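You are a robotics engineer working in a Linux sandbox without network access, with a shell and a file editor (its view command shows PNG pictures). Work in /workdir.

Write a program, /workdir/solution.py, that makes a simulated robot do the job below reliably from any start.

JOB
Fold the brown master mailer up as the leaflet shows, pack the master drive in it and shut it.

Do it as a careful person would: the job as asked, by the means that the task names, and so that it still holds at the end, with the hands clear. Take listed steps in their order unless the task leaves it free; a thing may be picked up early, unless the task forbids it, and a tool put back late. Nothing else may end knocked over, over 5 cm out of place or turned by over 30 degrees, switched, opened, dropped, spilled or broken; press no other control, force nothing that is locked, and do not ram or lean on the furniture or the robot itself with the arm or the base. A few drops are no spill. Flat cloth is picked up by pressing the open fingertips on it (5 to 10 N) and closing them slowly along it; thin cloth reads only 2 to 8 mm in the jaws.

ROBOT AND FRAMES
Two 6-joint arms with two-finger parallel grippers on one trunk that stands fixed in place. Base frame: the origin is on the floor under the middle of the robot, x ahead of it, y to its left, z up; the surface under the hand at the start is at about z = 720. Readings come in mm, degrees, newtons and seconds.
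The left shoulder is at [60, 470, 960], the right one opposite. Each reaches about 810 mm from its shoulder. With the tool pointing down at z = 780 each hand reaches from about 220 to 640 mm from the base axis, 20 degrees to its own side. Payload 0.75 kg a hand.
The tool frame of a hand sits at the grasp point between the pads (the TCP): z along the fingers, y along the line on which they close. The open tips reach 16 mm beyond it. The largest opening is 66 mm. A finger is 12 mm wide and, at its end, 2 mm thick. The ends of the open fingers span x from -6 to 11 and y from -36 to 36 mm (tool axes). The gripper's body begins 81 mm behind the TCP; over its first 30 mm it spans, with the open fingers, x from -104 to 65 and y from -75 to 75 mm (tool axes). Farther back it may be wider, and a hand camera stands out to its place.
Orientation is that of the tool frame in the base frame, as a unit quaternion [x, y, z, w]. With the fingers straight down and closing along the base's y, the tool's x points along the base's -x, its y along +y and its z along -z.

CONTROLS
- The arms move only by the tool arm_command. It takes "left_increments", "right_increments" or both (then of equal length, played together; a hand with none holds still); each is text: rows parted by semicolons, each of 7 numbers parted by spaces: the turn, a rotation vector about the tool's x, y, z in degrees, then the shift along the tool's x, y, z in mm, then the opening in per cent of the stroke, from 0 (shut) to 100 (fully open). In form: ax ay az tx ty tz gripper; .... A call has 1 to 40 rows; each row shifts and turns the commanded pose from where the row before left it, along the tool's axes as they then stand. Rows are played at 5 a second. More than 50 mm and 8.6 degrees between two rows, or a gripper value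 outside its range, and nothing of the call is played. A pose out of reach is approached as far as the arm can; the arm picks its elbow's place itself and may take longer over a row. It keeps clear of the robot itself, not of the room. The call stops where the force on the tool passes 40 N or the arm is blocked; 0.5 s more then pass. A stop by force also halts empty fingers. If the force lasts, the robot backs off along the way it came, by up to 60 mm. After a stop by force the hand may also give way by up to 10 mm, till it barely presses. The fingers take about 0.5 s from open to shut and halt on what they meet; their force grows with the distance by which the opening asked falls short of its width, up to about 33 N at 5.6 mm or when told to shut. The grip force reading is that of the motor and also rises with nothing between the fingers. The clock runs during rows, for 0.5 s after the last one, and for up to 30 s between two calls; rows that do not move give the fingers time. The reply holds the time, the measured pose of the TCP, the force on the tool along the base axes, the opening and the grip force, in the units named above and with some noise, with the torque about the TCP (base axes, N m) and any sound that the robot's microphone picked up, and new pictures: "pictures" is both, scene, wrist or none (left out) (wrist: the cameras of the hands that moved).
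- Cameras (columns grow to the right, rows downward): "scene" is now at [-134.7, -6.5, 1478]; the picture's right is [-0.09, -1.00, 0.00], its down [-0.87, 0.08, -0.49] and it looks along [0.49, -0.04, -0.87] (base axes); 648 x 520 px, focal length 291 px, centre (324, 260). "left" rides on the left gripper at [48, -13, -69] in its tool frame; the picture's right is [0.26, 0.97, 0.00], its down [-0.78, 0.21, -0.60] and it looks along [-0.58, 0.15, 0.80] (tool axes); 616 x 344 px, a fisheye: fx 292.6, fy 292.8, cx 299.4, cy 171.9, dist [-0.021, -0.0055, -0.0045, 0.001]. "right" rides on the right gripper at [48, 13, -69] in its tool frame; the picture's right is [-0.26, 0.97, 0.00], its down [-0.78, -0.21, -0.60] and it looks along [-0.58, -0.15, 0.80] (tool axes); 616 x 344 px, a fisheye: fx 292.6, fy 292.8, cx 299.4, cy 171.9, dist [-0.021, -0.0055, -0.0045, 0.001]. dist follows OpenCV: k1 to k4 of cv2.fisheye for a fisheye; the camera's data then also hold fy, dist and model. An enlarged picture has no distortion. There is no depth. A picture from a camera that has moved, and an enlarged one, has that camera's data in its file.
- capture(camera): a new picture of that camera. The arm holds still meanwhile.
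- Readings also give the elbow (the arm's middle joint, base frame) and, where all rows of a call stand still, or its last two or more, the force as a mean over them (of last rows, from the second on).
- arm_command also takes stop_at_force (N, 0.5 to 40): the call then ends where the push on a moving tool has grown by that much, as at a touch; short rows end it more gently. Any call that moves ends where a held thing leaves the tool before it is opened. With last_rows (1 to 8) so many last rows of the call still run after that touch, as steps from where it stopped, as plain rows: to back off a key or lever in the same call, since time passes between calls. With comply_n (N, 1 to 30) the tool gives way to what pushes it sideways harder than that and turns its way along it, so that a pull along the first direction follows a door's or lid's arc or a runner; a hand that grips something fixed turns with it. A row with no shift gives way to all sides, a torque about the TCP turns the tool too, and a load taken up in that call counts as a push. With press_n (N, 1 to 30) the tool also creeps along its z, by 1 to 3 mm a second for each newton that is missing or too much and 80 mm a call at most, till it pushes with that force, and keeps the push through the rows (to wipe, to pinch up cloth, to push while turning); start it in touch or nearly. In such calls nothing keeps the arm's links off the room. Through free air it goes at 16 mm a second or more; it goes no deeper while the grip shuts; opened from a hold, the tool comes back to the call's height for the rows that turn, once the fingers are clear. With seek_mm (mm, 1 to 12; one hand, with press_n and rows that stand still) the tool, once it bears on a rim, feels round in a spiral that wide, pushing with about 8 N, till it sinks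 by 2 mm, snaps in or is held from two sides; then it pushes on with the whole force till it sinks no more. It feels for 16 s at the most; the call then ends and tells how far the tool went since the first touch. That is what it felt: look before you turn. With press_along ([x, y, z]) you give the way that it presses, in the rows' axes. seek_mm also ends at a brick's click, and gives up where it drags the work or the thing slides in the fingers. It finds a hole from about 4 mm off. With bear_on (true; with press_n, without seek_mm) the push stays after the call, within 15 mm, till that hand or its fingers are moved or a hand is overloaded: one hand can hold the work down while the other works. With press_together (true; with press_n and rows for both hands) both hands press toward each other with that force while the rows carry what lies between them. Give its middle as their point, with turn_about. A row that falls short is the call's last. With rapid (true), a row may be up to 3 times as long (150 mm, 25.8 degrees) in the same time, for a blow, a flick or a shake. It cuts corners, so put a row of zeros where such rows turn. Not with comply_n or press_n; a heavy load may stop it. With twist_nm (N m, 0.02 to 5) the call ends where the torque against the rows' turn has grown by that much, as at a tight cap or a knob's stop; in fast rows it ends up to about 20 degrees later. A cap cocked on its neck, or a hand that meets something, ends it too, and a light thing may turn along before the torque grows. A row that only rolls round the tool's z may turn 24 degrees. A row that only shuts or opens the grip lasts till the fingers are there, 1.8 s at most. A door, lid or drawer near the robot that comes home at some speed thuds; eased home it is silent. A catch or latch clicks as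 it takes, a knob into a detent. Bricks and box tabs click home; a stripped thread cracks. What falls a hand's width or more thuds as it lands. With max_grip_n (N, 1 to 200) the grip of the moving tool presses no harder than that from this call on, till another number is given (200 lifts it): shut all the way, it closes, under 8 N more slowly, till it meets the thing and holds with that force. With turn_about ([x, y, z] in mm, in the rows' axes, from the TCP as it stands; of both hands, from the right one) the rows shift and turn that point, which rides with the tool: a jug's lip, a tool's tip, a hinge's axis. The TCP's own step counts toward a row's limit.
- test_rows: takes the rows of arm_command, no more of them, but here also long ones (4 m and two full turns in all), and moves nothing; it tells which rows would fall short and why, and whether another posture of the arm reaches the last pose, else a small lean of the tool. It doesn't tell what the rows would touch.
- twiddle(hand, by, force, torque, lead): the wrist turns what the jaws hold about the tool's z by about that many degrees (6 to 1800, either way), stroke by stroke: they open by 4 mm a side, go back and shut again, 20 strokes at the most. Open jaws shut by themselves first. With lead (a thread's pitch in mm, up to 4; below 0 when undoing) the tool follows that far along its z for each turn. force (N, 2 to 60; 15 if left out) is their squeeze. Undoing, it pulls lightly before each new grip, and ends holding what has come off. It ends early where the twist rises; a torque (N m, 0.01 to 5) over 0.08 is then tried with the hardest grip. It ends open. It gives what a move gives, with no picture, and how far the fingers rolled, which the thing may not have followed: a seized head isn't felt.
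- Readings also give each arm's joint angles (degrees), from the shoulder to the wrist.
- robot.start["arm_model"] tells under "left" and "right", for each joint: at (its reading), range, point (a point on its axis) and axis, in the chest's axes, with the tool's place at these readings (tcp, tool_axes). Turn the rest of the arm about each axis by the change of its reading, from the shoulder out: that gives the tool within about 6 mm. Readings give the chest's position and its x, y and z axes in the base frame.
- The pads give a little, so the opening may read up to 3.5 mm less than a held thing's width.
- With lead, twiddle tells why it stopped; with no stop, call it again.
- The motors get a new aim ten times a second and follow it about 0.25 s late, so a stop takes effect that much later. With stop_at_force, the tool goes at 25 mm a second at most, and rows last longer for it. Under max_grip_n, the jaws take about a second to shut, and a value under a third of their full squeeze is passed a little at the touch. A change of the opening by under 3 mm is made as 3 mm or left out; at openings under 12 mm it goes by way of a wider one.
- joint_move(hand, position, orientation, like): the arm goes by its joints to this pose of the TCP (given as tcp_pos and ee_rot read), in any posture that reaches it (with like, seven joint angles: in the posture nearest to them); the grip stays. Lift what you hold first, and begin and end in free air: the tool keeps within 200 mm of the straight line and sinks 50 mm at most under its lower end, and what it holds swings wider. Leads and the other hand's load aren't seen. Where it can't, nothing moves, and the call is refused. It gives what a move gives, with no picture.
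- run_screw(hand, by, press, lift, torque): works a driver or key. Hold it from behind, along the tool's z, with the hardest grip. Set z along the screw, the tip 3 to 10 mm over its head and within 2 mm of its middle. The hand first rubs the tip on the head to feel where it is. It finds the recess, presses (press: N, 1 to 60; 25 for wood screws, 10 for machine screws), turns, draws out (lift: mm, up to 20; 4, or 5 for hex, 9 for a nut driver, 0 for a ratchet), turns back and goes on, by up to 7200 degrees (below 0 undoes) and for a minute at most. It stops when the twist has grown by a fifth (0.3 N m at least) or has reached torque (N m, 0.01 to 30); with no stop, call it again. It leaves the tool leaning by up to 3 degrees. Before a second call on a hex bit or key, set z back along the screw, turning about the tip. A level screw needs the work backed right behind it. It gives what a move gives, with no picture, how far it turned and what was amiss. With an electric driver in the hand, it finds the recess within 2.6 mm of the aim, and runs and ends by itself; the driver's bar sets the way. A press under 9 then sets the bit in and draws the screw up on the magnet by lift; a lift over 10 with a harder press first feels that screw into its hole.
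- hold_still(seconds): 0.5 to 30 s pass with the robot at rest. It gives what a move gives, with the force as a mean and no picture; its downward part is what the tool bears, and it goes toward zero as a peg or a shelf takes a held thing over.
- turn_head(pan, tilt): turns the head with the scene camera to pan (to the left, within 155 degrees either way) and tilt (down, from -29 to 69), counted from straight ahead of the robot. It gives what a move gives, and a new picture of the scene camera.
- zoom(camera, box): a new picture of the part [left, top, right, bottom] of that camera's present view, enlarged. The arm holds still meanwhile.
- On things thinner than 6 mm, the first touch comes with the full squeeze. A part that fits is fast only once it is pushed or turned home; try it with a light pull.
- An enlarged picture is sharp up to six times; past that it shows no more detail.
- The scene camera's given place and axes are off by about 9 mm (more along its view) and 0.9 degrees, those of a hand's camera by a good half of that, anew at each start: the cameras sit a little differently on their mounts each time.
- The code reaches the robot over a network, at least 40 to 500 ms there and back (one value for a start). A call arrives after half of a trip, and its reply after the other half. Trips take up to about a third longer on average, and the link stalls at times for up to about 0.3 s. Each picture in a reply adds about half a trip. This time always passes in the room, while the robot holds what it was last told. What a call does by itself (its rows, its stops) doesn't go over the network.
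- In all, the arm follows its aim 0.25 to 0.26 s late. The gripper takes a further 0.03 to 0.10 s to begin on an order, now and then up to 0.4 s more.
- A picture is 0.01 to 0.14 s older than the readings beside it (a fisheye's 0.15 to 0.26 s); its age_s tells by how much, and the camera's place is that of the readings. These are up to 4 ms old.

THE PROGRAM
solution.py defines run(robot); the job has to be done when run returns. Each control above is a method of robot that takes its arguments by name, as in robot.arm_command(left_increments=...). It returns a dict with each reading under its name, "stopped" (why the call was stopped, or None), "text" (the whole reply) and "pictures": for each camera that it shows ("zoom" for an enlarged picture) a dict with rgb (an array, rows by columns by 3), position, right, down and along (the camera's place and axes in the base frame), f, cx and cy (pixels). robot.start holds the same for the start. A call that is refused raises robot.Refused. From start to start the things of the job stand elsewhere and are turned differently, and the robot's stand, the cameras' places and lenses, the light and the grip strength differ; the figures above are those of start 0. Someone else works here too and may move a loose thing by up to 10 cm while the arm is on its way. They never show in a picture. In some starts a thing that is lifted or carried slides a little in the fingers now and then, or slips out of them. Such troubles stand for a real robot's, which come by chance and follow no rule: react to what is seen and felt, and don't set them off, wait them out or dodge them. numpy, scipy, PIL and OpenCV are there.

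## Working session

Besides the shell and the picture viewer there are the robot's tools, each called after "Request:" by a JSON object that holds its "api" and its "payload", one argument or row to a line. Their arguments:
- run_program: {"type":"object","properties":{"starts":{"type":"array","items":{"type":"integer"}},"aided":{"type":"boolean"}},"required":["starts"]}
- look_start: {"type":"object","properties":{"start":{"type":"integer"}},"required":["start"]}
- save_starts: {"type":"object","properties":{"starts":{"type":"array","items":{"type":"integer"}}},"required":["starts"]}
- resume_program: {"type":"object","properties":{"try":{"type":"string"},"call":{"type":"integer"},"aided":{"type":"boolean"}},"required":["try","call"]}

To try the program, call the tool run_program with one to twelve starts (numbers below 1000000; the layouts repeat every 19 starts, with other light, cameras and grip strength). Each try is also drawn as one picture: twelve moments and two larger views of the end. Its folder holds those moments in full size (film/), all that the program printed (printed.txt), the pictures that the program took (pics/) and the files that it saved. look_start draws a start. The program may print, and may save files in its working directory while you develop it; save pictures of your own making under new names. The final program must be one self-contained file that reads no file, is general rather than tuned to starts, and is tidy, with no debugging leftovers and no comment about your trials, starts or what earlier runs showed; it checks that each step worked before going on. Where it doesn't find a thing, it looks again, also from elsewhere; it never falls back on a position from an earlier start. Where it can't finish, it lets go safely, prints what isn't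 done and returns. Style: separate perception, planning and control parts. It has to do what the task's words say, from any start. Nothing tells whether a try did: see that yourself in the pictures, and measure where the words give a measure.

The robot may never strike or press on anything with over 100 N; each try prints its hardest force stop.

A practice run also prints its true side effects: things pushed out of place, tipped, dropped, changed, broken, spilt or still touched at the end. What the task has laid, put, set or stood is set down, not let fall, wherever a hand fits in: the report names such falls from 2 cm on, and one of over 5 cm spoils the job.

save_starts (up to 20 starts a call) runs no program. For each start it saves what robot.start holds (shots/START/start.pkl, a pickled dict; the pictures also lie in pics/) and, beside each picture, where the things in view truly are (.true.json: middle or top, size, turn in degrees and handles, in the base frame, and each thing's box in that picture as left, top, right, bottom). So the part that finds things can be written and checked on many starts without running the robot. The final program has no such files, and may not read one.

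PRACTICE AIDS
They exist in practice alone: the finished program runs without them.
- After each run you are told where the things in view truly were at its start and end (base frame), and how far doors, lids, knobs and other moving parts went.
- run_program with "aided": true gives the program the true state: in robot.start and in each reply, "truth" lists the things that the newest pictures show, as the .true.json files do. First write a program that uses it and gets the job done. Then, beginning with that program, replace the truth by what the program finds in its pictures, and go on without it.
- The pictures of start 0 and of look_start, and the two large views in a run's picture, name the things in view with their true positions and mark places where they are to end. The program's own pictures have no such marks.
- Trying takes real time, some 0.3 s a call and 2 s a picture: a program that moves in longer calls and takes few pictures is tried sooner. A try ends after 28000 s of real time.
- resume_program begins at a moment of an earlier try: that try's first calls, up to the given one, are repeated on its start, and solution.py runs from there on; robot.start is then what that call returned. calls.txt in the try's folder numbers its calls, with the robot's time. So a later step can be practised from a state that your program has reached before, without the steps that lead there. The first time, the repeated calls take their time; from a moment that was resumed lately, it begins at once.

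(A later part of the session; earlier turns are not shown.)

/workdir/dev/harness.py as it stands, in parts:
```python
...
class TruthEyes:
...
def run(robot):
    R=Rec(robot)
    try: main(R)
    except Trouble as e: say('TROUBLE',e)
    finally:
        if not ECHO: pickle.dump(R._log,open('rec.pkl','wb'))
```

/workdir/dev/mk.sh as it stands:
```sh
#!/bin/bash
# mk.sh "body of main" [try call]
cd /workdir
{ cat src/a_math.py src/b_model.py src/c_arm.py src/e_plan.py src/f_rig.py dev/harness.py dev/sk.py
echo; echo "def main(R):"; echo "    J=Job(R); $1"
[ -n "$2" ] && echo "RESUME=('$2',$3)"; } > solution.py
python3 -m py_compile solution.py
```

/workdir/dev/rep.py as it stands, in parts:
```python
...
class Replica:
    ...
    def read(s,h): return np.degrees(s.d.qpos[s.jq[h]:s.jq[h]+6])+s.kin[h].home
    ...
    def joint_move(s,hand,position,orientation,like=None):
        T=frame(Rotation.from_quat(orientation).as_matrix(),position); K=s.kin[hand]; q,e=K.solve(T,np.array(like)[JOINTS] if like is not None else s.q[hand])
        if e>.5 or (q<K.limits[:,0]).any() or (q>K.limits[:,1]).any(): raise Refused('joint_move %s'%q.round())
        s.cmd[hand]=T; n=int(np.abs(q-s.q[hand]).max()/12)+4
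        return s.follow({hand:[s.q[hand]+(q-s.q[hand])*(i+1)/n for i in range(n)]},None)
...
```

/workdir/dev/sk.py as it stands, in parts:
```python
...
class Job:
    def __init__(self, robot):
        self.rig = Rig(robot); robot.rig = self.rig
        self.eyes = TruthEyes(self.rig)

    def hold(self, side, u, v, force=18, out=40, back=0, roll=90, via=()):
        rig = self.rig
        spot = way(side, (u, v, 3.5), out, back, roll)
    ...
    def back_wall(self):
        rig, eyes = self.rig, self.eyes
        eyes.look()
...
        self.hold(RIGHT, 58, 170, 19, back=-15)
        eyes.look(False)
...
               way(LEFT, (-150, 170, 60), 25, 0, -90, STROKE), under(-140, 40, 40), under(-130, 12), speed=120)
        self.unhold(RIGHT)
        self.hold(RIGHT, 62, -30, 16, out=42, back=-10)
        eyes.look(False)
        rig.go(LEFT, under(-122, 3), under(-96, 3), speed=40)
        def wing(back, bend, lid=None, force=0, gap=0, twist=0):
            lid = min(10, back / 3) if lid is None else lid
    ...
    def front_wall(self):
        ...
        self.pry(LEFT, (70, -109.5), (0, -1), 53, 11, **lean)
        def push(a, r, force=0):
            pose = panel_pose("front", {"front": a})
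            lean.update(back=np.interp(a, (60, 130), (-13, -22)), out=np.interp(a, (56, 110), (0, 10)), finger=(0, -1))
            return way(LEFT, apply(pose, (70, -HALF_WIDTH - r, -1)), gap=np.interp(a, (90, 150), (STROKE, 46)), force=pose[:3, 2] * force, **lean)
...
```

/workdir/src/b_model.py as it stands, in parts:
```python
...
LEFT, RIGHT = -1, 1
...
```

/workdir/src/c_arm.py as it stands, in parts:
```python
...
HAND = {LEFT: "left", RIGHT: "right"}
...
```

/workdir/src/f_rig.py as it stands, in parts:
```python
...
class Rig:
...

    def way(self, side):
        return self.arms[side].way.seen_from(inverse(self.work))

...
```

```bash
cd /workdir && python3 - <<'EOF'
s=open('src/f_rig.py').read()
s=s.replace('''    def way(self, side):''','''    def reset(self, side):
        """Make the commanded pose known by a joint move to where the hand is meant to be."""
        arm = self.arms[side]
        pose = arm.way.tcp
        self.reading = self.robot.joint_move(hand=arm.name, position=pose[:3, 3].tolist(),
                                             orientation=Rotation.from_matrix(pose[:3, :3]).as_quat().tolist())
        arm.command = pose

    def way(self, side):''')
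open('src/f_rig.py','w').write(s)
s=open('dev/sk.py').read()
s=s.replace("        self.eyes = TruthEyes(self.rig)\n","        self.eyes = TruthEyes(self.rig)\n        for side in HAND:\n            self.rig.reset(side)\n")
s=s.replace("        under = lambda u, z, out=54","        assert rig.robot.A['wing', LEFT] > 20\n        under = lambda u, z, out=54")
s=s.replace("        def push(a, r, force=0):","        assert rig.robot.A['front'] > 20\n        def push(a, r, force=0):")
open('dev/sk.py','w').write(s)
s=open('dev/harness.py').read()
s=s.replace("except Trouble as e","except (Trouble,AssertionError) as e")
open('dev/harness.py','w').write(s)
EOF
dev/mk.sh "J.back_wall(); J.front_wall(); J.body()"
```

```text
(no output)
```

Request:
{"api": "run_program", "payload": {
  "starts": [12],
  "aided": true
}}

```text
start 12: the program ran to its end; ended at 121 s after 36 calls; force stops 0; side effects: master box right side is still touched; picture: runs/021_start12/film.png
truly, at the start (base frame, mm): brown master mailer middle [315.0, 104.0, 721.0], turned -88.0 degrees; master drive middle [510.0, -174.0, 730.0], turned -57.0 degrees; brown master mailer inside top [319.0, 104.0, 723.0], turned -88.0 degrees; brown master mailer right inner wall middle [322.0, -70.0, 721.0], turned to 0.0 degrees (shut 90.0, open 0.0); brown master mailer right wall top middle [321.0, -41.0, 721.0], turned to 0.0 degrees (shut 90.0, open 0.0); brown master mailer right outer wall middle [320.0, -11.0, 721.0], turned to -0.0 degrees (shut 90.0, open 0.0); brown master mailer left back ear middle [392.0, 217.0, 721.0], turned to 0.0 degrees (shut 90.0, open 0.0); brown master mailer left outer wall middle [310.0, 219.0, 721.0], turned to -0.0 degrees (shut 90.0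, open 0.0); brown master mailer back wall middle [398.0, 107.0, 721.0], turned to -0.0 degrees (shut 90.0, open 0.0); brown master mailer left wall top middle [309.0, 249.0, 721.0], turned to 0.0 degrees (shut 90.0, open 0.0); brown master mailer right back ear middle [401.0, -2.0, 721.0], turned to 0.0 degrees (shut 90.0, open 0.0); brown master mailer right front ear middle [238.0, -9.0, 721.0], turned to -0.0 degrees (shut 90.0, open 0.0); brown master mailer left lid wing middle [477.0, 207.0, 721.0], turned to 0.0 degrees (shut 90.0, open 0.0); brown master mailer left inner wall middle [308.0, 278.0, 721.0], turned to 0.0 degrees (shut 90.0, open 0.0); brown master mailer lid middle [479.0, 110.0, 721.0], turned to -0.0 degrees (shut 90.0, open 0.0); brown master mailer left front ear middle [229.0, 210.0, 721.0], turned to -0.0 degrees (shut 90.0, open 0.0)
truly, at the end (base frame, mm): brown master mailer middle [389.0, 107.0, 722.0], turned -94.0 degrees; master drive middle [510.0, -174.0, 730.0], turned -57.0 degrees; brown master mailer inside top [393.0, 107.0, 723.0], turned -94.0 degrees; brown master mailer right wall top middle [380.0, -37.0, 721.0], turned to 1.4 degrees (shut 90.0, open 0.0); brown master mailer right outer wall middle [382.0, -8.0, 721.0], turned to -0.2 degrees (shut 90.0, open 0.0); brown master mailer right inner wall middle [378.0, -67.0, 722.0], turned to 0.0 degrees (shut 90.0, open 0.0); brown master mailer right back ear middle [446.0, -5.0, 746.0], turned to -14.0 degrees (shut 90.0, open 0.0); brown master mailer right front ear middle [301.0, 3.0, 722.0], turned to 0.7 degrees (shut 90.0, open 0.0); brown master mailer front wall middle [306.0, 112.0, 722.0], turned to -0.0 degrees (shut 90.0, open 0.0); brown master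 mailer right lid wing middle [439.0, 8.0, 830.0], turned to 0.4 degrees (shut 90.0, open 0.0); brown master mailer back wall middle [447.0, 104.0, 748.0], turned to 86.7 degrees (shut 90.0, open 0.0); brown master mailer lid middle [445.0, 104.0, 829.0], turned to 7.1 degrees (shut 90.0, open 0.0); brown master mailer tuck flap middle [440.0, 104.0, 907.0], turned to 0.3 degrees (shut 90.0, open 0.0); brown master mailer left front ear middle [314.0, 222.0, 722.0], turned to 0.0 degrees (shut 90.0, open 0.0); brown master mailer left outer wall middle [396.0, 222.0, 722.0], turned to -0.0 degrees (shut 90.0, open 0.0); brown master mailer left lid wing middle [450.0, 200.0, 830.0], turned to 3.1 degrees (shut 90.0, open 0.0)
truly, parts that move: brown master mailer right inner wall turns from 90 (shut) to 0 (open) degrees: 0 at the start, 0 to 0 on the way, 0 at the end; brown master mailer right wall top turns from 90 (shut) to 0 (open) degrees: 0 at the start, 0 to 1.4 on the way, 1.4 at the end; brown master mailer right outer wall turns from 90 (shut) to 0 (open) degrees: -0 at the start, -0.2 to 0.7 on the way, -0.2 at the end; brown master mailer left back ear turns from 90 (shut) to 0 (open) degrees: 0 at the start, -30.3 to 0 on the way, -14.1 at the end; brown master mailer left outer wall turns from 90 (shut) to 0 (open) degrees: -0 at the start, -0 to 0.2 on the way, -0 at the end; brown master mailer back wall turns from 90 (shut) to 0 (open) degrees: -0 at the start, -0.1 to 87.4 on the way, 86.7 at the end; brown master mailer left wall top turns from 90 (shut) to 0 (open) degrees: 0 at the start, 0 to 0.1 on the way, 0.1 at the end; brown master mailer right back ear turns from 90 (shut) to 0 (open) degrees: 0 at the start, -14.1 to 0.2 on the way, -14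 at the end
```

```bash
cd /workdir; cat runs/021*/out.txt | cut -c1-200
```

```text
1 1 join (315 104 -88) 
2 2 join 
3 0 capt 
4 8 back_wall |l -127 174 98 e -2 -2 -2 F 1 1 0 o66 |r 57 171 100 e -1 1 0 F -2 2 0 o0 
5 10 hold |r 59 171 22 e 1 1 0 F -3 4 -2 o0 
6 13 hold (316 105 -88) |r 59 170 4 e 0 1 0 F 0 0 -23 o0 
7 14 pry |l -128 172 13 e -3 -4 -2 F 0 1 -1 o66 
8 16 pry |l -125 176 -1 e -1 0 0 F 4 6 -12 o66 
9 23 pry (317 106 -88) lw=7 |l -124 173 0 e 0 -2 -1 F -1 -1 -1 o66 |r 59 170 4 e 0 1 0 F -3 3 -24 o0 
10 28 pry lw=65 |l -93 172 27 e 4 -2 0 F 4 4 -1 o66 |r 59 170 3 e 0 2 0 F -6 2 -25 o0 
11 36 back_wall lw=31 |l -130 141 13 e 0 2 1 F 0 0 -1 o66 
12 38 unhold (317 107 -88) |r 60 169 22 e 0 1 -1 F 4 -4 2 o0 
13 41 hold |r 62 -30 21 e -2 0 0 F 2 -2 4 o0 
14 44 hold (318 110 -88) |r 63 -30 8 e -4 2 5 F -5 2 -24 o0 
15 46 back_wall |l -95 142 3 e 1 0 0 F 1 3 -2 o66 
16 49 back_wall (320 109 -89) B=5 lw=36 |l -91 141 15 e -2 3 -1 F 0 2 -1 o2 
17 56 back_wall (320 109 -90) B=46 lid=6 lw=30 |l -91 103 70 e -1 0 -1 F 0 1 2 o2 
18 58 unhold |r 66 -32 23 e -1 1 -1 F 3 -2 3 o0 
19 61 back_wall (381 109 -90) |l -91 105 70 e 0 -1 0 F -1 3 -1 o2 |r 68 -28 22 e 0 1 -2 F -2 3 -2 o0 
20 65 hold (382 109 -90) |r 76 -97 21 e 0 0 -1 F 3 -1 4 o0 
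21 68 hold (383 111 -91) |r 75 -99 7 e -4 1 4 F -1 0 -29 o0 
22 75 back_wall (358 109 -94) lid=28 lbe=-9 lw=-31 |l -91 1 46 e -5 5 6 F 7 6 -19 o3 
23 84 hold (356 109 -95) lid=21 lbe=-30 
24 0 zoom 
25 89 back_wall (387 107 -93) B=87 lid=5 lbe=-14 lw=4 |l -92 50 86 e 1 1 -1 F -1 -1 -1 o2 
26 90 back_wall lid=7 rbe=-14 |l -141 48 100 e -1 1 -3 F 0 -2 2 o40 
27 0 capt 
28 95 unhold (386 106 -93) |r 134 -58 50 e 0 2 0 F 3 -3 3 o0 
29 96 hold |r 129 13 22 e 1 0 0 F -2 2 -1 o0 
30 99 hold (386 107 -93) |r 127 14 3 e -1 1 0 F -5 4 -29 o0 
31 104 front_wall |l -100 -51 130 e 0 0 0 F -2 -3 1 o66 
32 106 front_wall (387 107 -93) |l 71 -81 129 e 1 -1 -1 F 2 0 0 o66 
33 108 pry |l 68 -115 13 e -3 0 -2 F 1 0 -1 o66 
34 109 pry |l 69 -114 -1 e -1 1 0 F 8 4 -11 o66 
35 116 pry |l 70 -114 0 e -1 1 -1 F 1 0 -1 o66 |r 127 13 3 e -1 2 0 F -3 3 -32 o0 
36 121 pry (389 107 -94) |l 67 -74 34 e -5 10 -1 F 3 2 -1 o66 |r 127 14 3 e -1 2 0 F -1 -1 -28 o0 
TROUBLE 
```

```bash
cd /workdir; ls; ls src dev runs; wc -l src/*.py dev/*.py; cat dev/mk.sh
```

```text
__pycache__
dev
pics
runs
shots
solution.py
src
start0
dev:
an1.py
an2.py
an3.py
an4.py
an5.py
an6.py
an7.py
an8.py
ctl.py
e1.py
e10.py
e11.py
e12.py
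e13.py
e2.py
e3.py
e4.py
e5.py
e6.py
e7.py
e8.py
e9.py
fit0.py
geo.py
harness.py
he_004_start12.pkl
he_004_start5.pkl
kin.py
lay.py
lib0.py
lo.py
mk.sh
mon.py
plat.py
rect.py
rep.py
sk.py
tab.py

runs:
002_start0
003_start8
004_start12
004_start5
005_start12
005_start3
005_start6
006_start14
007_start14
008_start14
009_start14
010_start14
011_start14
012_start14
013_start14
014_start14
015_start14
016_start14
017_start14
018_start14
019_start14
020_start12
021_start12

src:
a_math.py
b_model.py
c_arm.py
e_plan.py
f_rig.py
   79 src/a_math.py
   66 src/b_model.py
   59 src/c_arm.py
   56 src/e_plan.py
  138 src/f_rig.py
   21 dev/an1.py
   16 dev/an2.py
   24 dev/an3.py
   22 dev/an4.py
   31 dev/an5.py
   39 dev/an6.py
   26 dev/an7.py
   12 dev/an8.py
  111 dev/ctl.py
   23 dev/e1.py
   33 dev/e10.py
   38 dev/e11.py
    9 dev/e12.py
   39 dev/e13.py
   23 dev/e2.py
   44 dev/e3.py
   24 dev/e4.py
   24 dev/e5.py
   37 dev/e6.py
   37 dev/e7.py
   22 dev/e8.py
   29 dev/e9.py
   70 dev/fit0.py
   38 dev/geo.py
   81 dev/harness.py
   29 dev/kin.py
   18 dev/lay.py
   55 dev/lib0.py
   11 dev/lo.py
   12 dev/mon.py
   21 dev/plat.py
   17 dev/rect.py
  155 dev/rep.py
  173 dev/sk.py
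   10 dev/tab.py
 1772 total
#!/bin/bash
# mk.sh "body of main" [try call]
cd /workdir
{ cat src/a_math.py src/b_model.py src/c_arm.py src/e_plan.py src/f_rig.py dev/harness.py dev/sk.py
echo; echo "def main(R):"; echo "    J=Job(R); $1"
[ -n "$2" ] && echo "RESUME=('$2',$3)"; } > solution.py
python3 -m py_compile solution.py
```

```bash
cd /workdir; cat src/a_math.py src/b_model.py src/c_arm.py
```

```text
"""Fold the roll-end mailer, pack the drive in it and shut it.

Parts: geometry and models, perception, planning (tool paths) and control.
Lengths are in mm, angles in degrees and forces in newtons.
"""
import cv2
import numpy as np
from scipy.optimize import least_squares
from scipy.spatial.transform import Rotation

# ======================================================================
# Geometry
# ======================================================================

TABLE_Z = 720.0


def sind(a):
    return np.sin(np.radians(a))


def cosd(a):
    return np.cos(np.radians(a))


def unit(v):
    v = np.asarray(v, float)
    return v / np.linalg.norm(v)


def cross(a, b):
    return np.array([a[1] * b[2] - a[2] * b[1], a[2] * b[0] - a[0] * b[2], a[0] * b[1] - a[1] * b[0]])


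def wrap(angle, period=360.0):
    return (angle + period / 2) % period - period / 2


def frame(rot=np.eye(3), pos=(0, 0, 0)):
    out = np.eye(4)
    out[:3, :3], out[:3, 3] = rot, pos
    return out


def shift(*pos):
    return frame(pos=pos)


def turn(axis, angle, about=(0, 0, 0)):
    """Turn by an angle about a unit axis through a point."""
    x, y, z = axis
    skew = np.array([[0, -z, y], [z, 0, -x], [-y, x, 0]], float)
    rot = np.eye(3) + sind(angle) * skew + (1 - cosd(angle)) * skew @ skew
    return frame(rot, about - rot @ about)


def inverse(pose):
    return frame(pose[:3, :3].T, -pose[:3, :3].T @ pose[:3, 3])


def apply(pose, points):
    return np.asarray(points, float) @ pose[:3, :3].T + pose[:3, 3]


def rotvec(rot):
    return np.degrees(Rotation.from_matrix(rot).as_rotvec())


def spin(vector):
    return Rotation.from_rotvec(np.radians(vector)).as_matrix()


def on_table(x, y, yaw):
    return shift(x, y, TABLE_Z) @ turn((0, 0, 1), yaw)


def yaw_of(pose):
    return np.degrees(np.arctan2(pose[1, 0], pose[0, 0]))


# ======================================================================
# The mailer: u runs to the right, v towards the lid, z up from the table
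# ======================================================================

CARD = 3.0
MID = CARD / 2
HALF_LENGTH, HALF_WIDTH, WALL = 88.3, 56.5, 53.0
LID_HINGE, TUCK_HINGE, TUCK_END = 109.6, 219.2, 266.0
EAR_HINGE, WING_HINGE, WING_EDGE, SIDE_EDGE = 84.8, 77.0, 119.5, 197.0
TOP_HINGE, INNER_HINGE = 141.2, 148.1
LEFT, RIGHT = -1, 1


def mirrored(outline):
    return [(-u, v) for u, v in reversed(outline)]


def whole(half):
    return half + mirrored(half)


def make_panels():
    """Panel name -> (parent, point on its crease, outward direction, outline in the flat blank)."""
    panels = {
        "base": (None, None, None, whole([(88.3, -56.5), (88.3, 56.5)])),
        "front": ("base", (0, -HALF_WIDTH), (0, -1),
                  whole([(0.1, -99), (5, -100.5), (8.6, -104), (10.2, -109.5), (84.8, -109.5), (84.8, -56.5)])),
        "back": ("base", (0, HALF_WIDTH), (0, 1), whole([(84.8, 56.5), (84.8, 109.6)])),
        "lid": ("back", (0, LID_HINGE), (0, 1), whole([(77, 109.6), (77, 219.2)])),
        "tuck": ("lid", (0, TUCK_HINGE), (0, 1),
                 whole([(71.5, 219.2), (71.5, 245), (69, 254), (62, 262), (52, 266)])),
    }
    ear = [(84.8, 59.6), (132, 59.6), (135.6, 63), (135.6, 91.5), (111, 105.8), (84.8, 107.5)]
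    right_half = {
        "back ear": ("back", EAR_HINGE, ear),
        "front ear": ("front", EAR_HINGE, [(u, -v) for u, v in reversed(ear)]),
        "outer": ("base", HALF_LENGTH, [(88.3, -58), (141.2, -58), (141.2, 58), (88.3, 58)]),
        "top": ("outer", TOP_HINGE, [(141.2, -54.5), (148.1, -54.5), (148.1, 54.5), (141.2, 54.5)]),
        "inner": ("top", INNER_HINGE, [(148.1, -54.5), (197, -51.3), (197, -41), (200, -39), (200, -21), (197, -19),
                                       (197, 19), (200, 21), (200, 39), (197, 41), (197, 51.3), (148.1, 54.5)]),
        "wing": ("lid", WING_HINGE, [(77, 113), (88, 114.5), (101, 128), (111, 142.5), (119.5, 158.5),
                                     (119.5, 198), (77, 213)]),
    }
    for side in (LEFT, RIGHT):
        for name, (parent, hinge, outline) in right_half.items():
            parent = (parent, side) if parent in right_half else parent
            panels[name, side] = (parent, (side * hinge, 0), (side, 0), outline if side > 0 else mirrored(outline))
    return panels


PANELS = make_panels()


def panel_pose(name, angles):
    """Takes points of the flat blank to where they lie at these crease angles."""
    parent, hinge, outward, _ = PANELS[name]
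    if parent is None:
        return np.eye(4)
    fold = turn((outward[1], -outward[0], 0), angles.get(name, 0.0), np.array([*hinge, MID]))
    return panel_pose(parent, angles) @ fold


def panel_point(name, angles, u, v, z=0.0):
    return apply(panel_pose(name, angles), (u, v, z))


# ======================================================================
# The arms
# ======================================================================

HAND = {LEFT: "left", RIGHT: "right"}
TIP = np.array([3.0, 0.0, 16.0])
STROKE = 66.0
JOINTS = [0, 1, 3, 4, 5, 6]
STIFFNESS = np.radians([80, 265, 227, 60, 100, 30]) * 1000  # N mm per degree


class Kinematics:
    """Forward and inverse kinematics of one arm, from the robot's own arm model."""

    def __init__(self, model, chest):
        self.home = np.array(model["at"])[JOINTS]
        self.points = np.array(model["point"])[JOINTS] + chest
        self.axes = np.array([unit(model["axis"][j]) for j in JOINTS])
        self.limits = np.array(model["range"])[JOINTS]
        left, _, right = np.linalg.svd(np.array(model["tool_axes"]).T)
        self.tool = frame(left @ right, np.array(model["tcp"]) + chest)

    def chain(self, q):
        """The tool's pose, and each joint's axis and a point on it."""
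        pose, axes, points = np.eye(4), [], []
        for axis, point, angle in zip(self.axes, self.points, q - self.home):
            axes.append(pose[:3, :3] @ axis)
            points.append(apply(pose, point))
            pose = pose @ turn(axis, angle, point)
        return pose @ self.tool, np.array(axes), np.array(points)

    def solve(self, goal, q):
        """Joint angles for a tool pose, next to q, and the distance by which they miss it."""
        q = np.array(q, float)
        for _ in range(60):
            pose, axes, points = self.chain(q)
            error = np.r_[goal[:3, 3] - pose[:3, 3], 200 * np.radians(rotvec(goal[:3, :3] @ pose[:3, :3].T))]
            if np.abs(error).max() < 0.01:
                break
            jacobian = np.vstack([np.cross(axes, pose[:3, 3] - points).T, 200 * axes.T])
            step = np.degrees(np.linalg.solve(jacobian.T @ jacobian + 4 * np.eye(6), jacobian.T @ error))
            q += step * min(1.0, 17 / np.abs(step).max())
        return q, np.abs(error).max()

    def droop(self, q):
        """Per joint: how far it sags under the arm's weight, and half the width of its friction band."""
        pose, axes, points = self.chain(q)
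        mass = [0.7 * points[4] + 0.3 * pose[:3, 3] if j < 3 else pose[:3, 3] for j in range(6)]
        lever = np.array([cross(mass[j] - points[j], (0, 0, -1)) @ axes[j] for j in range(6)])
        sag = np.array([0, lever[1] / 453, lever[2] / 541, 0.04 + 0.0038 * lever[3], -0.03, 0.04])
        band = np.array([0.13, abs(lever[1]) / 579, abs(lever[2]) / 541, 0.32, 0.22, 0.22])
        return sag, band

    def give(self, q, force, at):
        """How far each joint gives way when a point of the tool pushes with this force."""
        pose, axes, points = self.chain(q)
        return np.cross(axes, apply(pose, at) - points) @ force / STIFFNESS
```

```bash
cd /workdir; cat src/e_plan.py src/f_rig.py
```

```text
# ======================================================================
# Planning: fingertip paths in the mailer's frame
# ======================================================================


class Way:
    """A waypoint: a frame at the fingertip, the opening, which finger is meant and the force it is to exert."""

    def __init__(self, pose, gap=0.0, offset=0.0, force=(0, 0, 0)):
        self.pose, self.gap, self.offset, self.force = pose, gap, offset, np.asarray(force, float)

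    @property
    def tip(self):
        return self.pose[:3, 3]

    @property
    def contact(self):
        return TIP + (0, self.offset, 0)

    @property
    def tcp(self):
        return self.pose @ shift(*-self.contact)

    def seen_from(self, pose):
        return Way(pose @ self.pose, self.gap, self.offset, pose[:3, :3] @ self.force)

    def but(self, by=(0, 0, 0), back=0.0, gap=None, force=(0, 0, 0)):
        """The same waypoint, shifted, drawn back along the fingers or with another opening or force."""
        pose = shift(*by) @ self.pose @ shift(0, 0, -back)
        return Way(pose, self.gap if gap is None else gap, self.offset, force)

    def towards(self, other, part):
        rot = self.pose[:3, :3] @ spin(part * rotvec(self.pose[:3, :3].T @ other.pose[:3, :3]))
        mix = [a + (b - a) * part for a, b in ((self.tip, other.tip), (self.gap, other.gap),
                                               (self.offset, other.offset), (self.force, other.force))]
        return Way(frame(rot, mix[0]), *mix[1:])


def way(side, tip, out=0.0, back=0.0, roll=0.0, gap=0.0, finger=(0, 0), force=(0, 0, 0)):
    """A waypoint for the hand of one side.

    The hand leans `out` to its own side and `back` towards the lid. At roll 0 the fingers close along u; roll 90
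    turns the bulky side of the hand towards the other hand. `finger`, a direction, puts the fingertip
    on that side at `tip`, not the middle between the two.
    """
    along = -unit((side * np.tan(np.radians(out)), np.tan(np.radians(back)), 1))
    x = np.array([side * sind(roll), -cosd(roll), 0])
    x = unit(x - along * (x @ along))
    pose = frame(np.column_stack([x, cross(along, x), along]), tip)
    return Way(pose, gap, np.sign(pose[:2, 1] @ finger) * (gap / 2 + 1), force)


def steps(first, last, size):
    return np.linspace(first, last, max(1, int(np.ceil(abs(last - first) / size))) + 1)


# ======================================================================
# Control
# ======================================================================


class Trouble(Exception):
    """A step could not be done."""


class Arm:
    """Turns waypoints into rows, making up for the joints' sag, friction and softness."""

    def __init__(self, side, reading):
        self.name = HAND[side]
        self.model = Kinematics(reading["arm_model"][self.name], np.array([0, 0, reading["chest position"][2]]))
        self.rub = np.zeros(6)
        self.take_over(reading, STROKE)

    def measured(self, reading):
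        return frame(Rotation.from_quat(reading[self.name + "_ee_rot"]).as_matrix(), reading[self.name + "_tcp_pos"])

    def take_over(self, reading, gap):
        """Go on from where the arm has come to rest."""
        self.command = self.measured(reading)
        self.way = Way(self.command @ shift(*TIP), gap)
        self.q = self.model.solve(self.command, np.array(reading[self.name + "_joint angles"])[JOINTS])[0]

    def spread(self, ways, speed):
        """Fill in waypoints, one for each row."""
        filled, last = [], self.way
        for goal in ways:
            length = max(np.linalg.norm(goal.tip - last.tip), np.linalg.norm(goal.tcp[:3, 3] - last.tcp[:3, 3]) / 2)
            angle = np.linalg.norm(rotvec(last.pose[:3, :3].T @ goal.pose[:3, :3]))
            count = int(np.ceil(max(5 * length / speed, angle / 6.5, np.linalg.norm(goal.force - last.force) / 3,
                                    abs(goal.gap - last.gap) / 22, 0.5)))
            filled += [last.towards(goal, (i + 1) / count) for i in range(count)]
            last = goal
        return filled

    def joints_for(self, goal, q):
        q, miss = self.model.solve(goal.tcp, q)
        low, high = self.model.limits.T
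        return q, miss < 0.5 and q[2] > 8 and (q > low + 2).all() and (q < high - 2).all()

    def swing(self, goal):
        """Waypoints of a move by the joints, for big turns of the wrist."""
        for roll in (0, 120, -120):
            q = self.joints_for(goal, (40, 35, 85, 20, 65, roll))[0]
            q, fits = self.joints_for(goal, np.r_[q[:5], wrap(q[5])])
            if fits and q[4] > 0:
                break
        ways = []
        for part in steps(0, 1, 6 / max(6, np.abs(q - self.q).max()))[1:]:
            between = self.way.but().towards(goal, part)
            between.pose = self.model.chain(self.q + (q - self.q) * part)[0] @ shift(*between.contact)
            ways.append(between)
        return ways

    def rows(self, ways):
        rows = []
        for goal in ways:
            q, fits = self.joints_for(goal, self.q)
            if not fits:
                raise Trouble(f"the {self.name} hand cannot reach {goal.tip.round()} {q.round()}")
            self.rub = np.clip(self.rub + (q - self.q) / 0.08, -1, 1)
            sag, band = self.model.droop(q)
            aim = self.model.chain(q - sag + band * self.rub + self.model.give(q, goal.force, goal.contact))[0]
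            step = inverse(self.command) @ aim
            rows.append([*rotvec(step[:3, :3]), *step[:3, 3], np.clip(100 * goal.gap / STROKE, 0, 100)])
            self.q, self.way, self.command = q, goal, aim
        return "; ".join(" ".join(f"{value:.4f}" for value in row) for row in rows)


class Rig:
    """Both arms. Waypoints are given in a work frame, mostly the mailer's."""

    def __init__(self, robot):
        self.robot, self.reading = robot, robot.start
        self.arms = {side: Arm(side, robot.start) for side in HAND}
        self.work = np.eye(4)

    def reset(self, side):
        """Make the commanded pose known by a joint move to where the hand is meant to be."""
        arm = self.arms[side]
        pose = arm.way.tcp
        self.reading = self.robot.joint_move(hand=arm.name, position=pose[:3, 3].tolist(),
                                             orientation=Rotation.from_matrix(pose[:3, :3]).as_quat().tolist())
        arm.command = pose

    def way(self, side):
        return self.arms[side].way.seen_from(inverse(self.work))

    def tip(self, side):
        arm = self.arms[side]
        return apply(inverse(self.work) @ arm.measured(self.reading), arm.way.contact)

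    def force(self, side):
        """The force that the hand exerts."""
        return -self.work[:3, :3].T @ self.reading[HAND[side] + "_wrist_force"]

    def opening(self, side):
        return self.reading[HAND[side] + "_opening"]

    def wait(self, seconds):
        self.reading = self.robot.hold_still(seconds=seconds)

    def go(self, side, *ways, speed=120):
        return self.together({side: ways}, speed)

    def local(self, ways):
        return [w.seen_from(inverse(self.work)) for w in ways]

    def spread(self, side, ways, speed):
        return self.local(self.arms[side].spread([w.seen_from(self.work) for w in ways], speed))

    def swing(self, goals):
        """Move by the joints, through free air."""
        return self.together({side: self.local(self.arms[side].swing(goal.seen_from(self.work)))
                              for side, goal in goals.items()}, 200)

    def together(self, paths, speed=120):
        """Move along waypoints; false if the robot stopped on the way."""
        paths = {side: self.arms[side].spread([w.seen_from(self.work) for w in ways], speed)
                 for side, ways in paths.items()}
        count = max(map(len, paths.values()))
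        for first in range(0, count, 40):
            rows = {}
            for side, ways in paths.items():
                part = [ways[min(i, len(ways) - 1)] for i in range(first, min(count, first + 40))]
                rows[HAND[side] + "_increments"] = self.arms[side].rows(part)
            self.reading = self.robot.arm_command(pictures="none", **rows)
            if self.reading["stopped"]:
                for side in paths:
                    self.arms[side].take_over(self.reading, self.arms[side].way.gap)
                return False
        return True
```

```bash
cd /workdir; cat dev/sk.py dev/harness.py
```

```text
class P: chunk2=100; keys=[(6, 8, 8, 20, 0, 0, 0), (25, 14, 14, 20, 0, 0, 2), (52, 20, 20, 14, -8, 0, 3), (80, 25, 25, 5, -24, 0, 4),(96, 32, 32, 4, -26, 62, 5), (96, 48, 48, 5, -26, 62, 7), (90, 65, 65, 8, -26, 46, 7)]; counter=.6; chunk=100; v=142; psi=18; twist=0; hold=(76,-97); hb=-16; roll=0; lid=8; top=155
class Job:
    def __init__(self, robot):
        self.rig = Rig(robot); robot.rig = self.rig
        self.eyes = TruthEyes(self.rig)
        for side in HAND:
            self.rig.reset(side)

    def hold(self, side, u, v, force=18, out=40, back=0, roll=90, via=()):
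        rig = self.rig
        spot = way(side, (u, v, 3.5), out, back, roll)
        rig.go(side, *via, spot.but(by=(0, 0, 18)))
        rig.go(side, spot, spot.but(force=(0, 0, -force)), speed=30)

    def unhold(self, side, *ways):
        here = self.rig.way(side)
        self.rig.go(side, here.but(), here.but(by=(0, 0, 5)), here.but(by=(0, 0, 20)), *ways)

    def pry(self, side, edge, outward, radius, push, top=54, **lean):
        """Lift a flat flap: a fingertip on the table presses against its edge and takes it up by friction."""
        rig = self.rig
        edge, outward, up = np.array([*edge, 0.0]), np.array([*outward, 0.0]), np.array([0, 0, 1.0])
        def at(away, z, force=(0, 0, 0)):
            return way(side, edge + away * outward + z * up, gap=STROKE, force=force, finger=outward[:2], **lean)
        def stroke(top, inset):
            path = [at(-inset, floor, -2 * outward - 4 * up), at(-inset, floor, -0.6 * push * outward - 3 * up), at(-inset, floor, -push * outward - up)]
            for a in steps(2, top, 4):
                r = radius - inset - np.interp(a, (28, 60), (0, 8))
                along, across = outward * cosd(a) + up * sind(a), up * cosd(a) - outward * sind(a)
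                force = -np.interp(a, (10, 36, 60), (push, 6, 3)) * along + np.interp(a, (0, 40), (0, 130 / radius)) * across
                path.append(at(r * cosd(a) - radius, floor + r * sind(a), force))
            return path
        rig.go(side, at(5, 60), at(5, 15))
        rig.go(side, at(5, 0), at(5, -1, -5 * up), speed=25)
        floor = rig.tip(side)[2]
        holder = rig.way(-side)
        first = stroke(32, 0.5)
        for path in (first + [first[-1].but(), at(3, 16), at(5, floor + 2)], stroke(top, 2)):
            path = rig.spread(side, path, 18)
            counter = [holder.but(force=holder.force - P.counter * w.force * (1, 1, 0)) for w in path]
            for i in range(0,len(path),P.chunk):
                rig.together({side: path[i:i+P.chunk], -side: counter[i:i+P.chunk]})
        return floor

    def back_wall(self):
        rig, eyes = self.rig, self.eyes
        eyes.look()
        rig.swing({LEFT: way(LEFT, (-125, 176, 100), 20, -10, gap=STROKE, finger=(-1, 0)), RIGHT: way(RIGHT, (58, 170, 100), 40, -15, 90)})
        self.hold(RIGHT, 58, 170, 19, back=-15)
        eyes.look(False)
        self.pry(LEFT, (-WING_EDGE, 176), (-1, 0), 42.5, 14, out=20)
        assert rig.robot.A['wing', LEFT] > 20
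        under = lambda u, z, out=54: way(LEFT, (u, P.v, z), out, 10, 180, STROKE, (-1, 0))
        rig.go(LEFT, way(LEFT, (-130, 176, 25), 20, gap=STROKE, finger=(-1, 0)), way(LEFT, (-140, 176, 60), 20, gap=STROKE),
               way(LEFT, (-150, 170, 60), 25, 0, -90, STROKE), under(-140, 40, 40), under(-130, 12), speed=120)
        self.unhold(RIGHT)
        self.hold(RIGHT, 62, -30, 16, out=42, back=-10)
        eyes.look(False)
        rig.go(LEFT, under(-122, 3), under(-96, 3), speed=40)
        def wing(back, bend, lid=None, force=0, gap=0, twist=0):
            lid = min(10, back / 3) if lid is None else lid
            pose = panel_pose(("wing", LEFT), {"back": back, "lid": lid, ("wing", LEFT): bend})
            pinch = Way(frame(np.array([[0, 0, 1], [-1, 0, 0], [0, -1, 0.]]), (-88, P.v, MID)) @ turn((0, 1, 0), P.psi) @ turn((0, 0, 1), 180 + twist), gap, force=(0, 0, force))
            return pinch.seen_from(pose)
        rig.go(LEFT, *[rig.way(LEFT).towards(wing(4, 38, 3), s) for s in steps(.125, 1, .125)], wing(4, 38, 3), wing(4, 38, 3))
        bend = lambda a: np.interp(a, (0, 50, 90, 140), (38, 30, 0, -38))
        rig.go(LEFT, *[wing(a, bend(a), force=2) for a in steps(8, 85, 7)], *[wing(a, bend(a), 0) for a in steps(80, 50, 10)], speed=70)
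        self.unhold(RIGHT)
        eyes.look(False)
        goal = on_table(384, rig.work[1, 3], -90)
        held, aside = rig.way(LEFT), rig.way(RIGHT)
        rig.work = goal
        rig.together({LEFT: [held], RIGHT: [aside]}, speed=40)
        eyes.look(False)
        self.hold(RIGHT, *P.hold, 24, out=42, back=P.hb, roll=P.roll)
        rig.go(LEFT, *[wing(a, bend(a), P.lid, force=3.5, twist=P.twist) for a in steps(60, P.top, 7)], speed=70)
        rig.wait(8)
        eyes.snap()
        rig.go(LEFT, *[wing(a, bend(a), 0) for a in steps(P.top, 88, 10)], speed=70)
        rig.go(LEFT, wing(88, 0, 0, gap=40), wing(88, 0, 0, gap=40).but(back=50))
        eyes.look()

    def front_wall(self):
        rig, eyes = self.rig, self.eyes
        lean = dict(out=0, back=-13, roll=-90)
        self.unhold(RIGHT, way(RIGHT, (135, -60, 50), 42, -10, 0))
        self.hold(RIGHT, 128, 12, 24, out=42, back=0, roll=0)
        eyes.look(False)
        rig.swing({LEFT: way(LEFT, (-100, -50, 130), 10, -10, -80, STROKE)})
        rig.go(LEFT, way(LEFT, (70, -80, 130), gap=STROKE, **lean), speed=200)
        self.pry(LEFT, (70, -109.5), (0, -1), 53, 11, **lean)
        assert rig.robot.A['front'] > 20
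        def push(a, r, force=0):
            pose = panel_pose("front", {"front": a})
            lean.update(back=np.interp(a, (60, 130), (-13, -22)), out=np.interp(a, (56, 110), (0, 10)), finger=(0, -1))
            return way(LEFT, apply(pose, (70, -HALF_WIDTH - r, -1)), gap=np.interp(a, (90, 150), (STROKE, 46)), force=pose[:3, 2] * force, **lean)
        rig.go(LEFT, *[push(a, np.interp(a, (54, 80), (44, 38)), 6) for a in steps(56, 150, 8)], speed=40)
        rig.wait(8)
        eyes.snap()
        rig.go(LEFT, *[push(a, 38, max(0, (a - 90) / 12)) for a in steps(145, 75, 10)], push(75, 38).but(by=(0, -5, 60)), speed=60)
        self.unhold(RIGHT)
        eyes.look()

    def park(self, side):
        return way(side, (side * 190, -30, 130), 30, 0, 0)

    def grab(self, side):
        """Hold the box by its front wall."""
        rig = self.rig
        at = lambda z, gap, force=0: way(side, (side * 40, -HALF_WIDTH, z), 25, 0, -90, gap, force=(0, 0, -force))
        rig.swing({side: at(110, 40).but(by=(side * 50, -10, 0)), -side: self.park(-side)})
        rig.go(side, at(75, 40), at(34, 40), at(34, 0), at(34, 0), at(34, 0, 5), speed=80)
        self.eyes.look(False)

    def let_go(self, side):
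        here = self.rig.way(side)
        self.rig.go(side, here.but(), here.but(gap=36), here.but(gap=36), here.but(by=(0, 0, 50), gap=36), here.but(by=(side * 50, -10, 80), gap=36))

    def ear(self, side, end):
        """end: -1 for the front ear, 1 for the back one."""
        rig = self.rig
        def at(a, z=26, r=37):
            radial, normal = np.array([side * cosd(a), -end * sind(a)]), np.array([-side * sind(a), -end * cosd(a)])
            u, v = (side * EAR_HINGE, end * HALF_WIDTH) + r * radial - (MID + np.hypot(2 * sind(a), 6 * cosd(a))) * normal
            return way(side, (u, v, z), 50, -end * np.interp(a, (90, 165), (0, 16)))
        rig.go(side, at(-30, 75, 45), at(-30, 26, 42), speed=150)
        rig.go(side, *[at(a) for a in steps(-10, 168, 10)], at(168), speed=70)
        rig.go(side, *[at(a) for a in steps(160, 70, 15)], at(70, 70, 45), speed=120)

    def side_wall(self, side):
        rig, eyes = self.rig, self.eyes
        self.pry(side, (side * SIDE_EDGE, 0), (side, 0), 62, 13, top=46, out=20)
        here = rig.way(side)
        rig.go(side, here.but(), here.but(by=(side * 35, 0, -10)), here.but(by=(side * 50, 0, 25)))
        def at(o, t, i, out, back, gap, force=0, r=31):
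            pose = panel_pose(("inner", side), {("outer", side): o, ("top", side): t, ("inner", side): i})
            tip = apply(pose, (side * (INNER_HINGE + r), -8, -1))
            if o + t + i < 95:
                tip = apply(pose, (side * SIDE_EDGE, -8, 0)) - (0, 0, 49 - r)
            return way(side, tip, out, back, 0, gap, (-side, 0), pose[:3, 2] * force)
        start = at(6, 8, 8, 20, 0, 0).but(by=(side * 14, 0, 0))
        rig.go(side, start.but(by=(0, 0, 50)), start)
        keys = np.array(P.keys)
        path = rig.spread(side, [at(*[np.interp(s, range(len(keys)), col) for col in keys.T]) for s in steps(0, len(keys) - 1, .25)], 45)
        for i in range(0,len(path),P.chunk2):
            rig.go(side, *path[i:i+P.chunk2])
        eyes.snap()
        close = []
        for a in steps(65, 90, 5):
            inner = at(90, a, a, 0, 0, 0).tip
            out = np.interp(a, (65, 90), (8, 0))
            gap = (HALF_LENGTH + MID - side * inner[0] - 1) / cosd(out)
            close.append(at(90, a, a, out, -26, gap))
        rig.go(side, *close, speed=20)
        last = way(side, (side * (HALF_LENGTH - 3.5), -8, 26), 0, -26, 0, 0)
        rig.go(side, last, last, last)
        eyes.snap()
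        rig.go(side, last.but(gap=30), last.but(gap=30), last.but(gap=30, back=60))
        eyes.look()

    def body(self):
        self.grab(RIGHT)
        self.ear(LEFT, -1); self.ear(LEFT, 1)
        self.eyes.look()
        self.let_go(RIGHT)
        self.grab(LEFT)
        self.ear(RIGHT, -1); self.ear(RIGHT, 1)
        self.eyes.look()
        self.side_wall(RIGHT)
        self.let_go(LEFT)
        self.grab(RIGHT)
        self.side_wall(LEFT)
        self.let_go(RIGHT)
# ---- development harness: logging, truth-based eyes, record/resume ----
import sys, pickle, time, glob
np.set_printoptions(precision=1,suppress=True,linewidth=220)
_TN={'front':'front wall','back':'back wall','lid':'lid','tuck':'tuck flap','front ear':'front ear','back ear':'back ear','outer':'outer wall','top':'wall top','inner':'inner wall','wing':'lid wing'}
_AB={'front':'F','back':'B','lid':'lid','tuck':'tuck','front ear':'fe','back ear':'be','outer':'o','top':'t','inner':'i','wing':'w'}
def _tn(n): return 'brown master mailer '+(_TN[n] if isinstance(n,str) else HAND[n[1]]+' '+_TN[n[0]])
def ab(n): return _AB[n] if isinstance(n,str) else HAND[n[1]][0]+_AB[n[0]]
def true_angles(r):
    T={x['name']:x for x in r.get('truth',[])}
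    return {n:T[_tn(n)]['now'] for n in PANELS if n!='base' and _tn(n) in T}
def true_drive(r):
    for x in r.get('truth',[]):
        if x['name']=='master drive': return x
def true_pose(r,known={}):
    T={x['name']:x for x in r.get('truth',[])}; A={**known,**true_angles(r)}; P=[];Q=[]; b=T.get('brown master mailer')
    if b: P.append((0,0)); Q.append(b['centre'][:2])
    for n,(par,p,_,_) in PANELS.items():
        if par is None or _tn(n) not in T or n[0]=='wing': continue
        q=par; ok=True
        while q!='base': ok&=q in A; q=PANELS[q][0]
        if ok: P.append(panel_point(par,A,p[0],{'back ear':83.5,'front ear':-83.5}.get(n[0],p[1]),MID)[:2]); Q.append(T[_tn(n)]['pivot'][:2])
    if len(P)<2 and not b: return None
    P=np.array(P,float);Q=np.array(Q,float); p=P-P.mean(0); q=Q-Q.mean(0); y=np.radians(b['yaw']) if b else 0; w=3e3 if b else 0
    yaw=np.degrees(np.arctan2((p[:,0]*q[:,1]-p[:,1]*q[:,0]).sum()+w*np.sin(y),(p*q).sum()+w*np.cos(y)))
    return on_table(*(Q.mean(0)-turn((0,0,1),yaw)[:2,:2]@P.mean(0)),yaw)
OUT=[]; ECHO=False; T00=time.time(); RESUME=None
def say(*a):
    OUT.append(' '.join(str(x) for x in a))
    if ECHO: print(OUT[-1])
    else: open('out.txt','w').write('\n'.join(OUT)+'\n')
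class Rec:
    def __init__(s,robot):
        s._r=robot; s.Refused=robot.Refused; s._old=[]; s.rig=None; s.A={}; s.shown={}; s.P=None; s.ptxt=''
        if RESUME and not ECHO: s._old=pickle.load(open(glob.glob('/workdir/runs/'+RESUME[0]+'*/rec.pkl')[0],'rb'))[:RESUME[1]+1]
        s.start=s._old[0][2] if s._old else robot.start; s._log=[('start',{},s.start)]
    def note(s,i,name,kw,r):
        f=sys._getframe(2)
        while f.f_code.co_name in ('go','swing','together','wait','look','picture','<lambda>'): f=f.f_back
        s.A.update(true_angles(r)); P=true_pose(r,s.A); s.P=s.P if P is None else P; t='%d %.0f %s'%(i,r.get('time',0),f.f_code.co_name if name=='arm_command' else name[:4])
        if s.P is not None:
            b=[x for x in r.get('truth',[]) if x['name']=='brown master mailer']
            p=' (%.0f %.0f %.0f%s)'%(s.P[0,3],s.P[1,3],yaw_of(s.P),' t%g'%b[0]['tilt'] if b and b[0]['tilt'] else '')
            if p!=s.ptxt: t+=p; s.ptxt=p
        for n,a in s.A.items():
            if abs(a-s.shown.get(n,0))>=1.5: t+=' %s=%.0f'%(ab(n),a); s.shown[n]=a
        for sd,h in HAND.items():
            if s.rig and h+'_increments' in kw:
                arm=s.rig.arms[sd]; M=arm.measured(r); I=inverse(s.rig.work if s.P is None else s.P); v=lambda x:' '.join('%.0f'%(a+1e-9) for a in x).replace('-0','0')
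                t+=' |%s %s e %s F %s o%.0f'%(h[0],v(apply(I@M,arm.way.contact)),v(I[:3,:3]@(apply(M,arm.way.contact)-arm.way.tip)),v(-I[:3,:3]@r[h+'_wrist_force']),r[h+'_opening'])
        x=' '.join(l for l in r.get('text','').split('\n') if not l.startswith(('left_','right_','chest','head','time','left joints allow','right joints allow','stops so far','taken')))
        say(t,'' if 'of its own' in x else x[:200])
    def __getattr__(s,name):
        def f(**kw):
            i=len(s._log)
            if i<len(s._old):
                assert s._old[i][0]==name,(i,name,s._old[i][0]); r=s._old[i][2]
                if s._old[i][1]!=kw: say('!! differs',i)
            else:
                try: r=getattr(s._r,name)(**kw)
                except s.Refused as e: r=dict(refused=str(e))
            s._log.append((name,kw,r))
            if 'refused' in r: say('REFUSED',r['refused']); raise s.Refused(r['refused'])
            s.note(i,name,kw,r); return r
        return f
class TruthEyes:
    def __init__(s,rig): s.rig=rig; s.R=rig.robot; s.angles={}; s.n=0
    def look(s,pic=True):
        r=s.R.capture(camera='scene') if pic else s.R._log[-1][2]
        if pic: s.cam=r['pictures']['scene']
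        s.angles=dict(s.R.A); s.rig.work=s.R.P; d=true_drive(r)
        if d: s.drive=on_table(*d['centre'][:2],d['yaw'])
    def snap(s,w=200):
        if ECHO: return
        c=s.cam; p=apply(s.rig.work,(0,0,50))-c['position']; u=np.array([p@c['right'],p@c['down']])/(p@c['along'])*c['f']+(c['cx'],c['cy']); w=w*c['f']/np.linalg.norm(p)
        s.R.zoom(camera='scene',box=[int(u[0]-w),int(u[1]-w*.8),int(u[0]+w),int(u[1]+w*.8)])
def run(robot):
    R=Rec(robot)
    try: main(R)
    except (Trouble,AssertionError) as e: say('TROUBLE',e)
    finally:
        if not ECHO: pickle.dump(R._log,open('rec.pkl','wb'))
```

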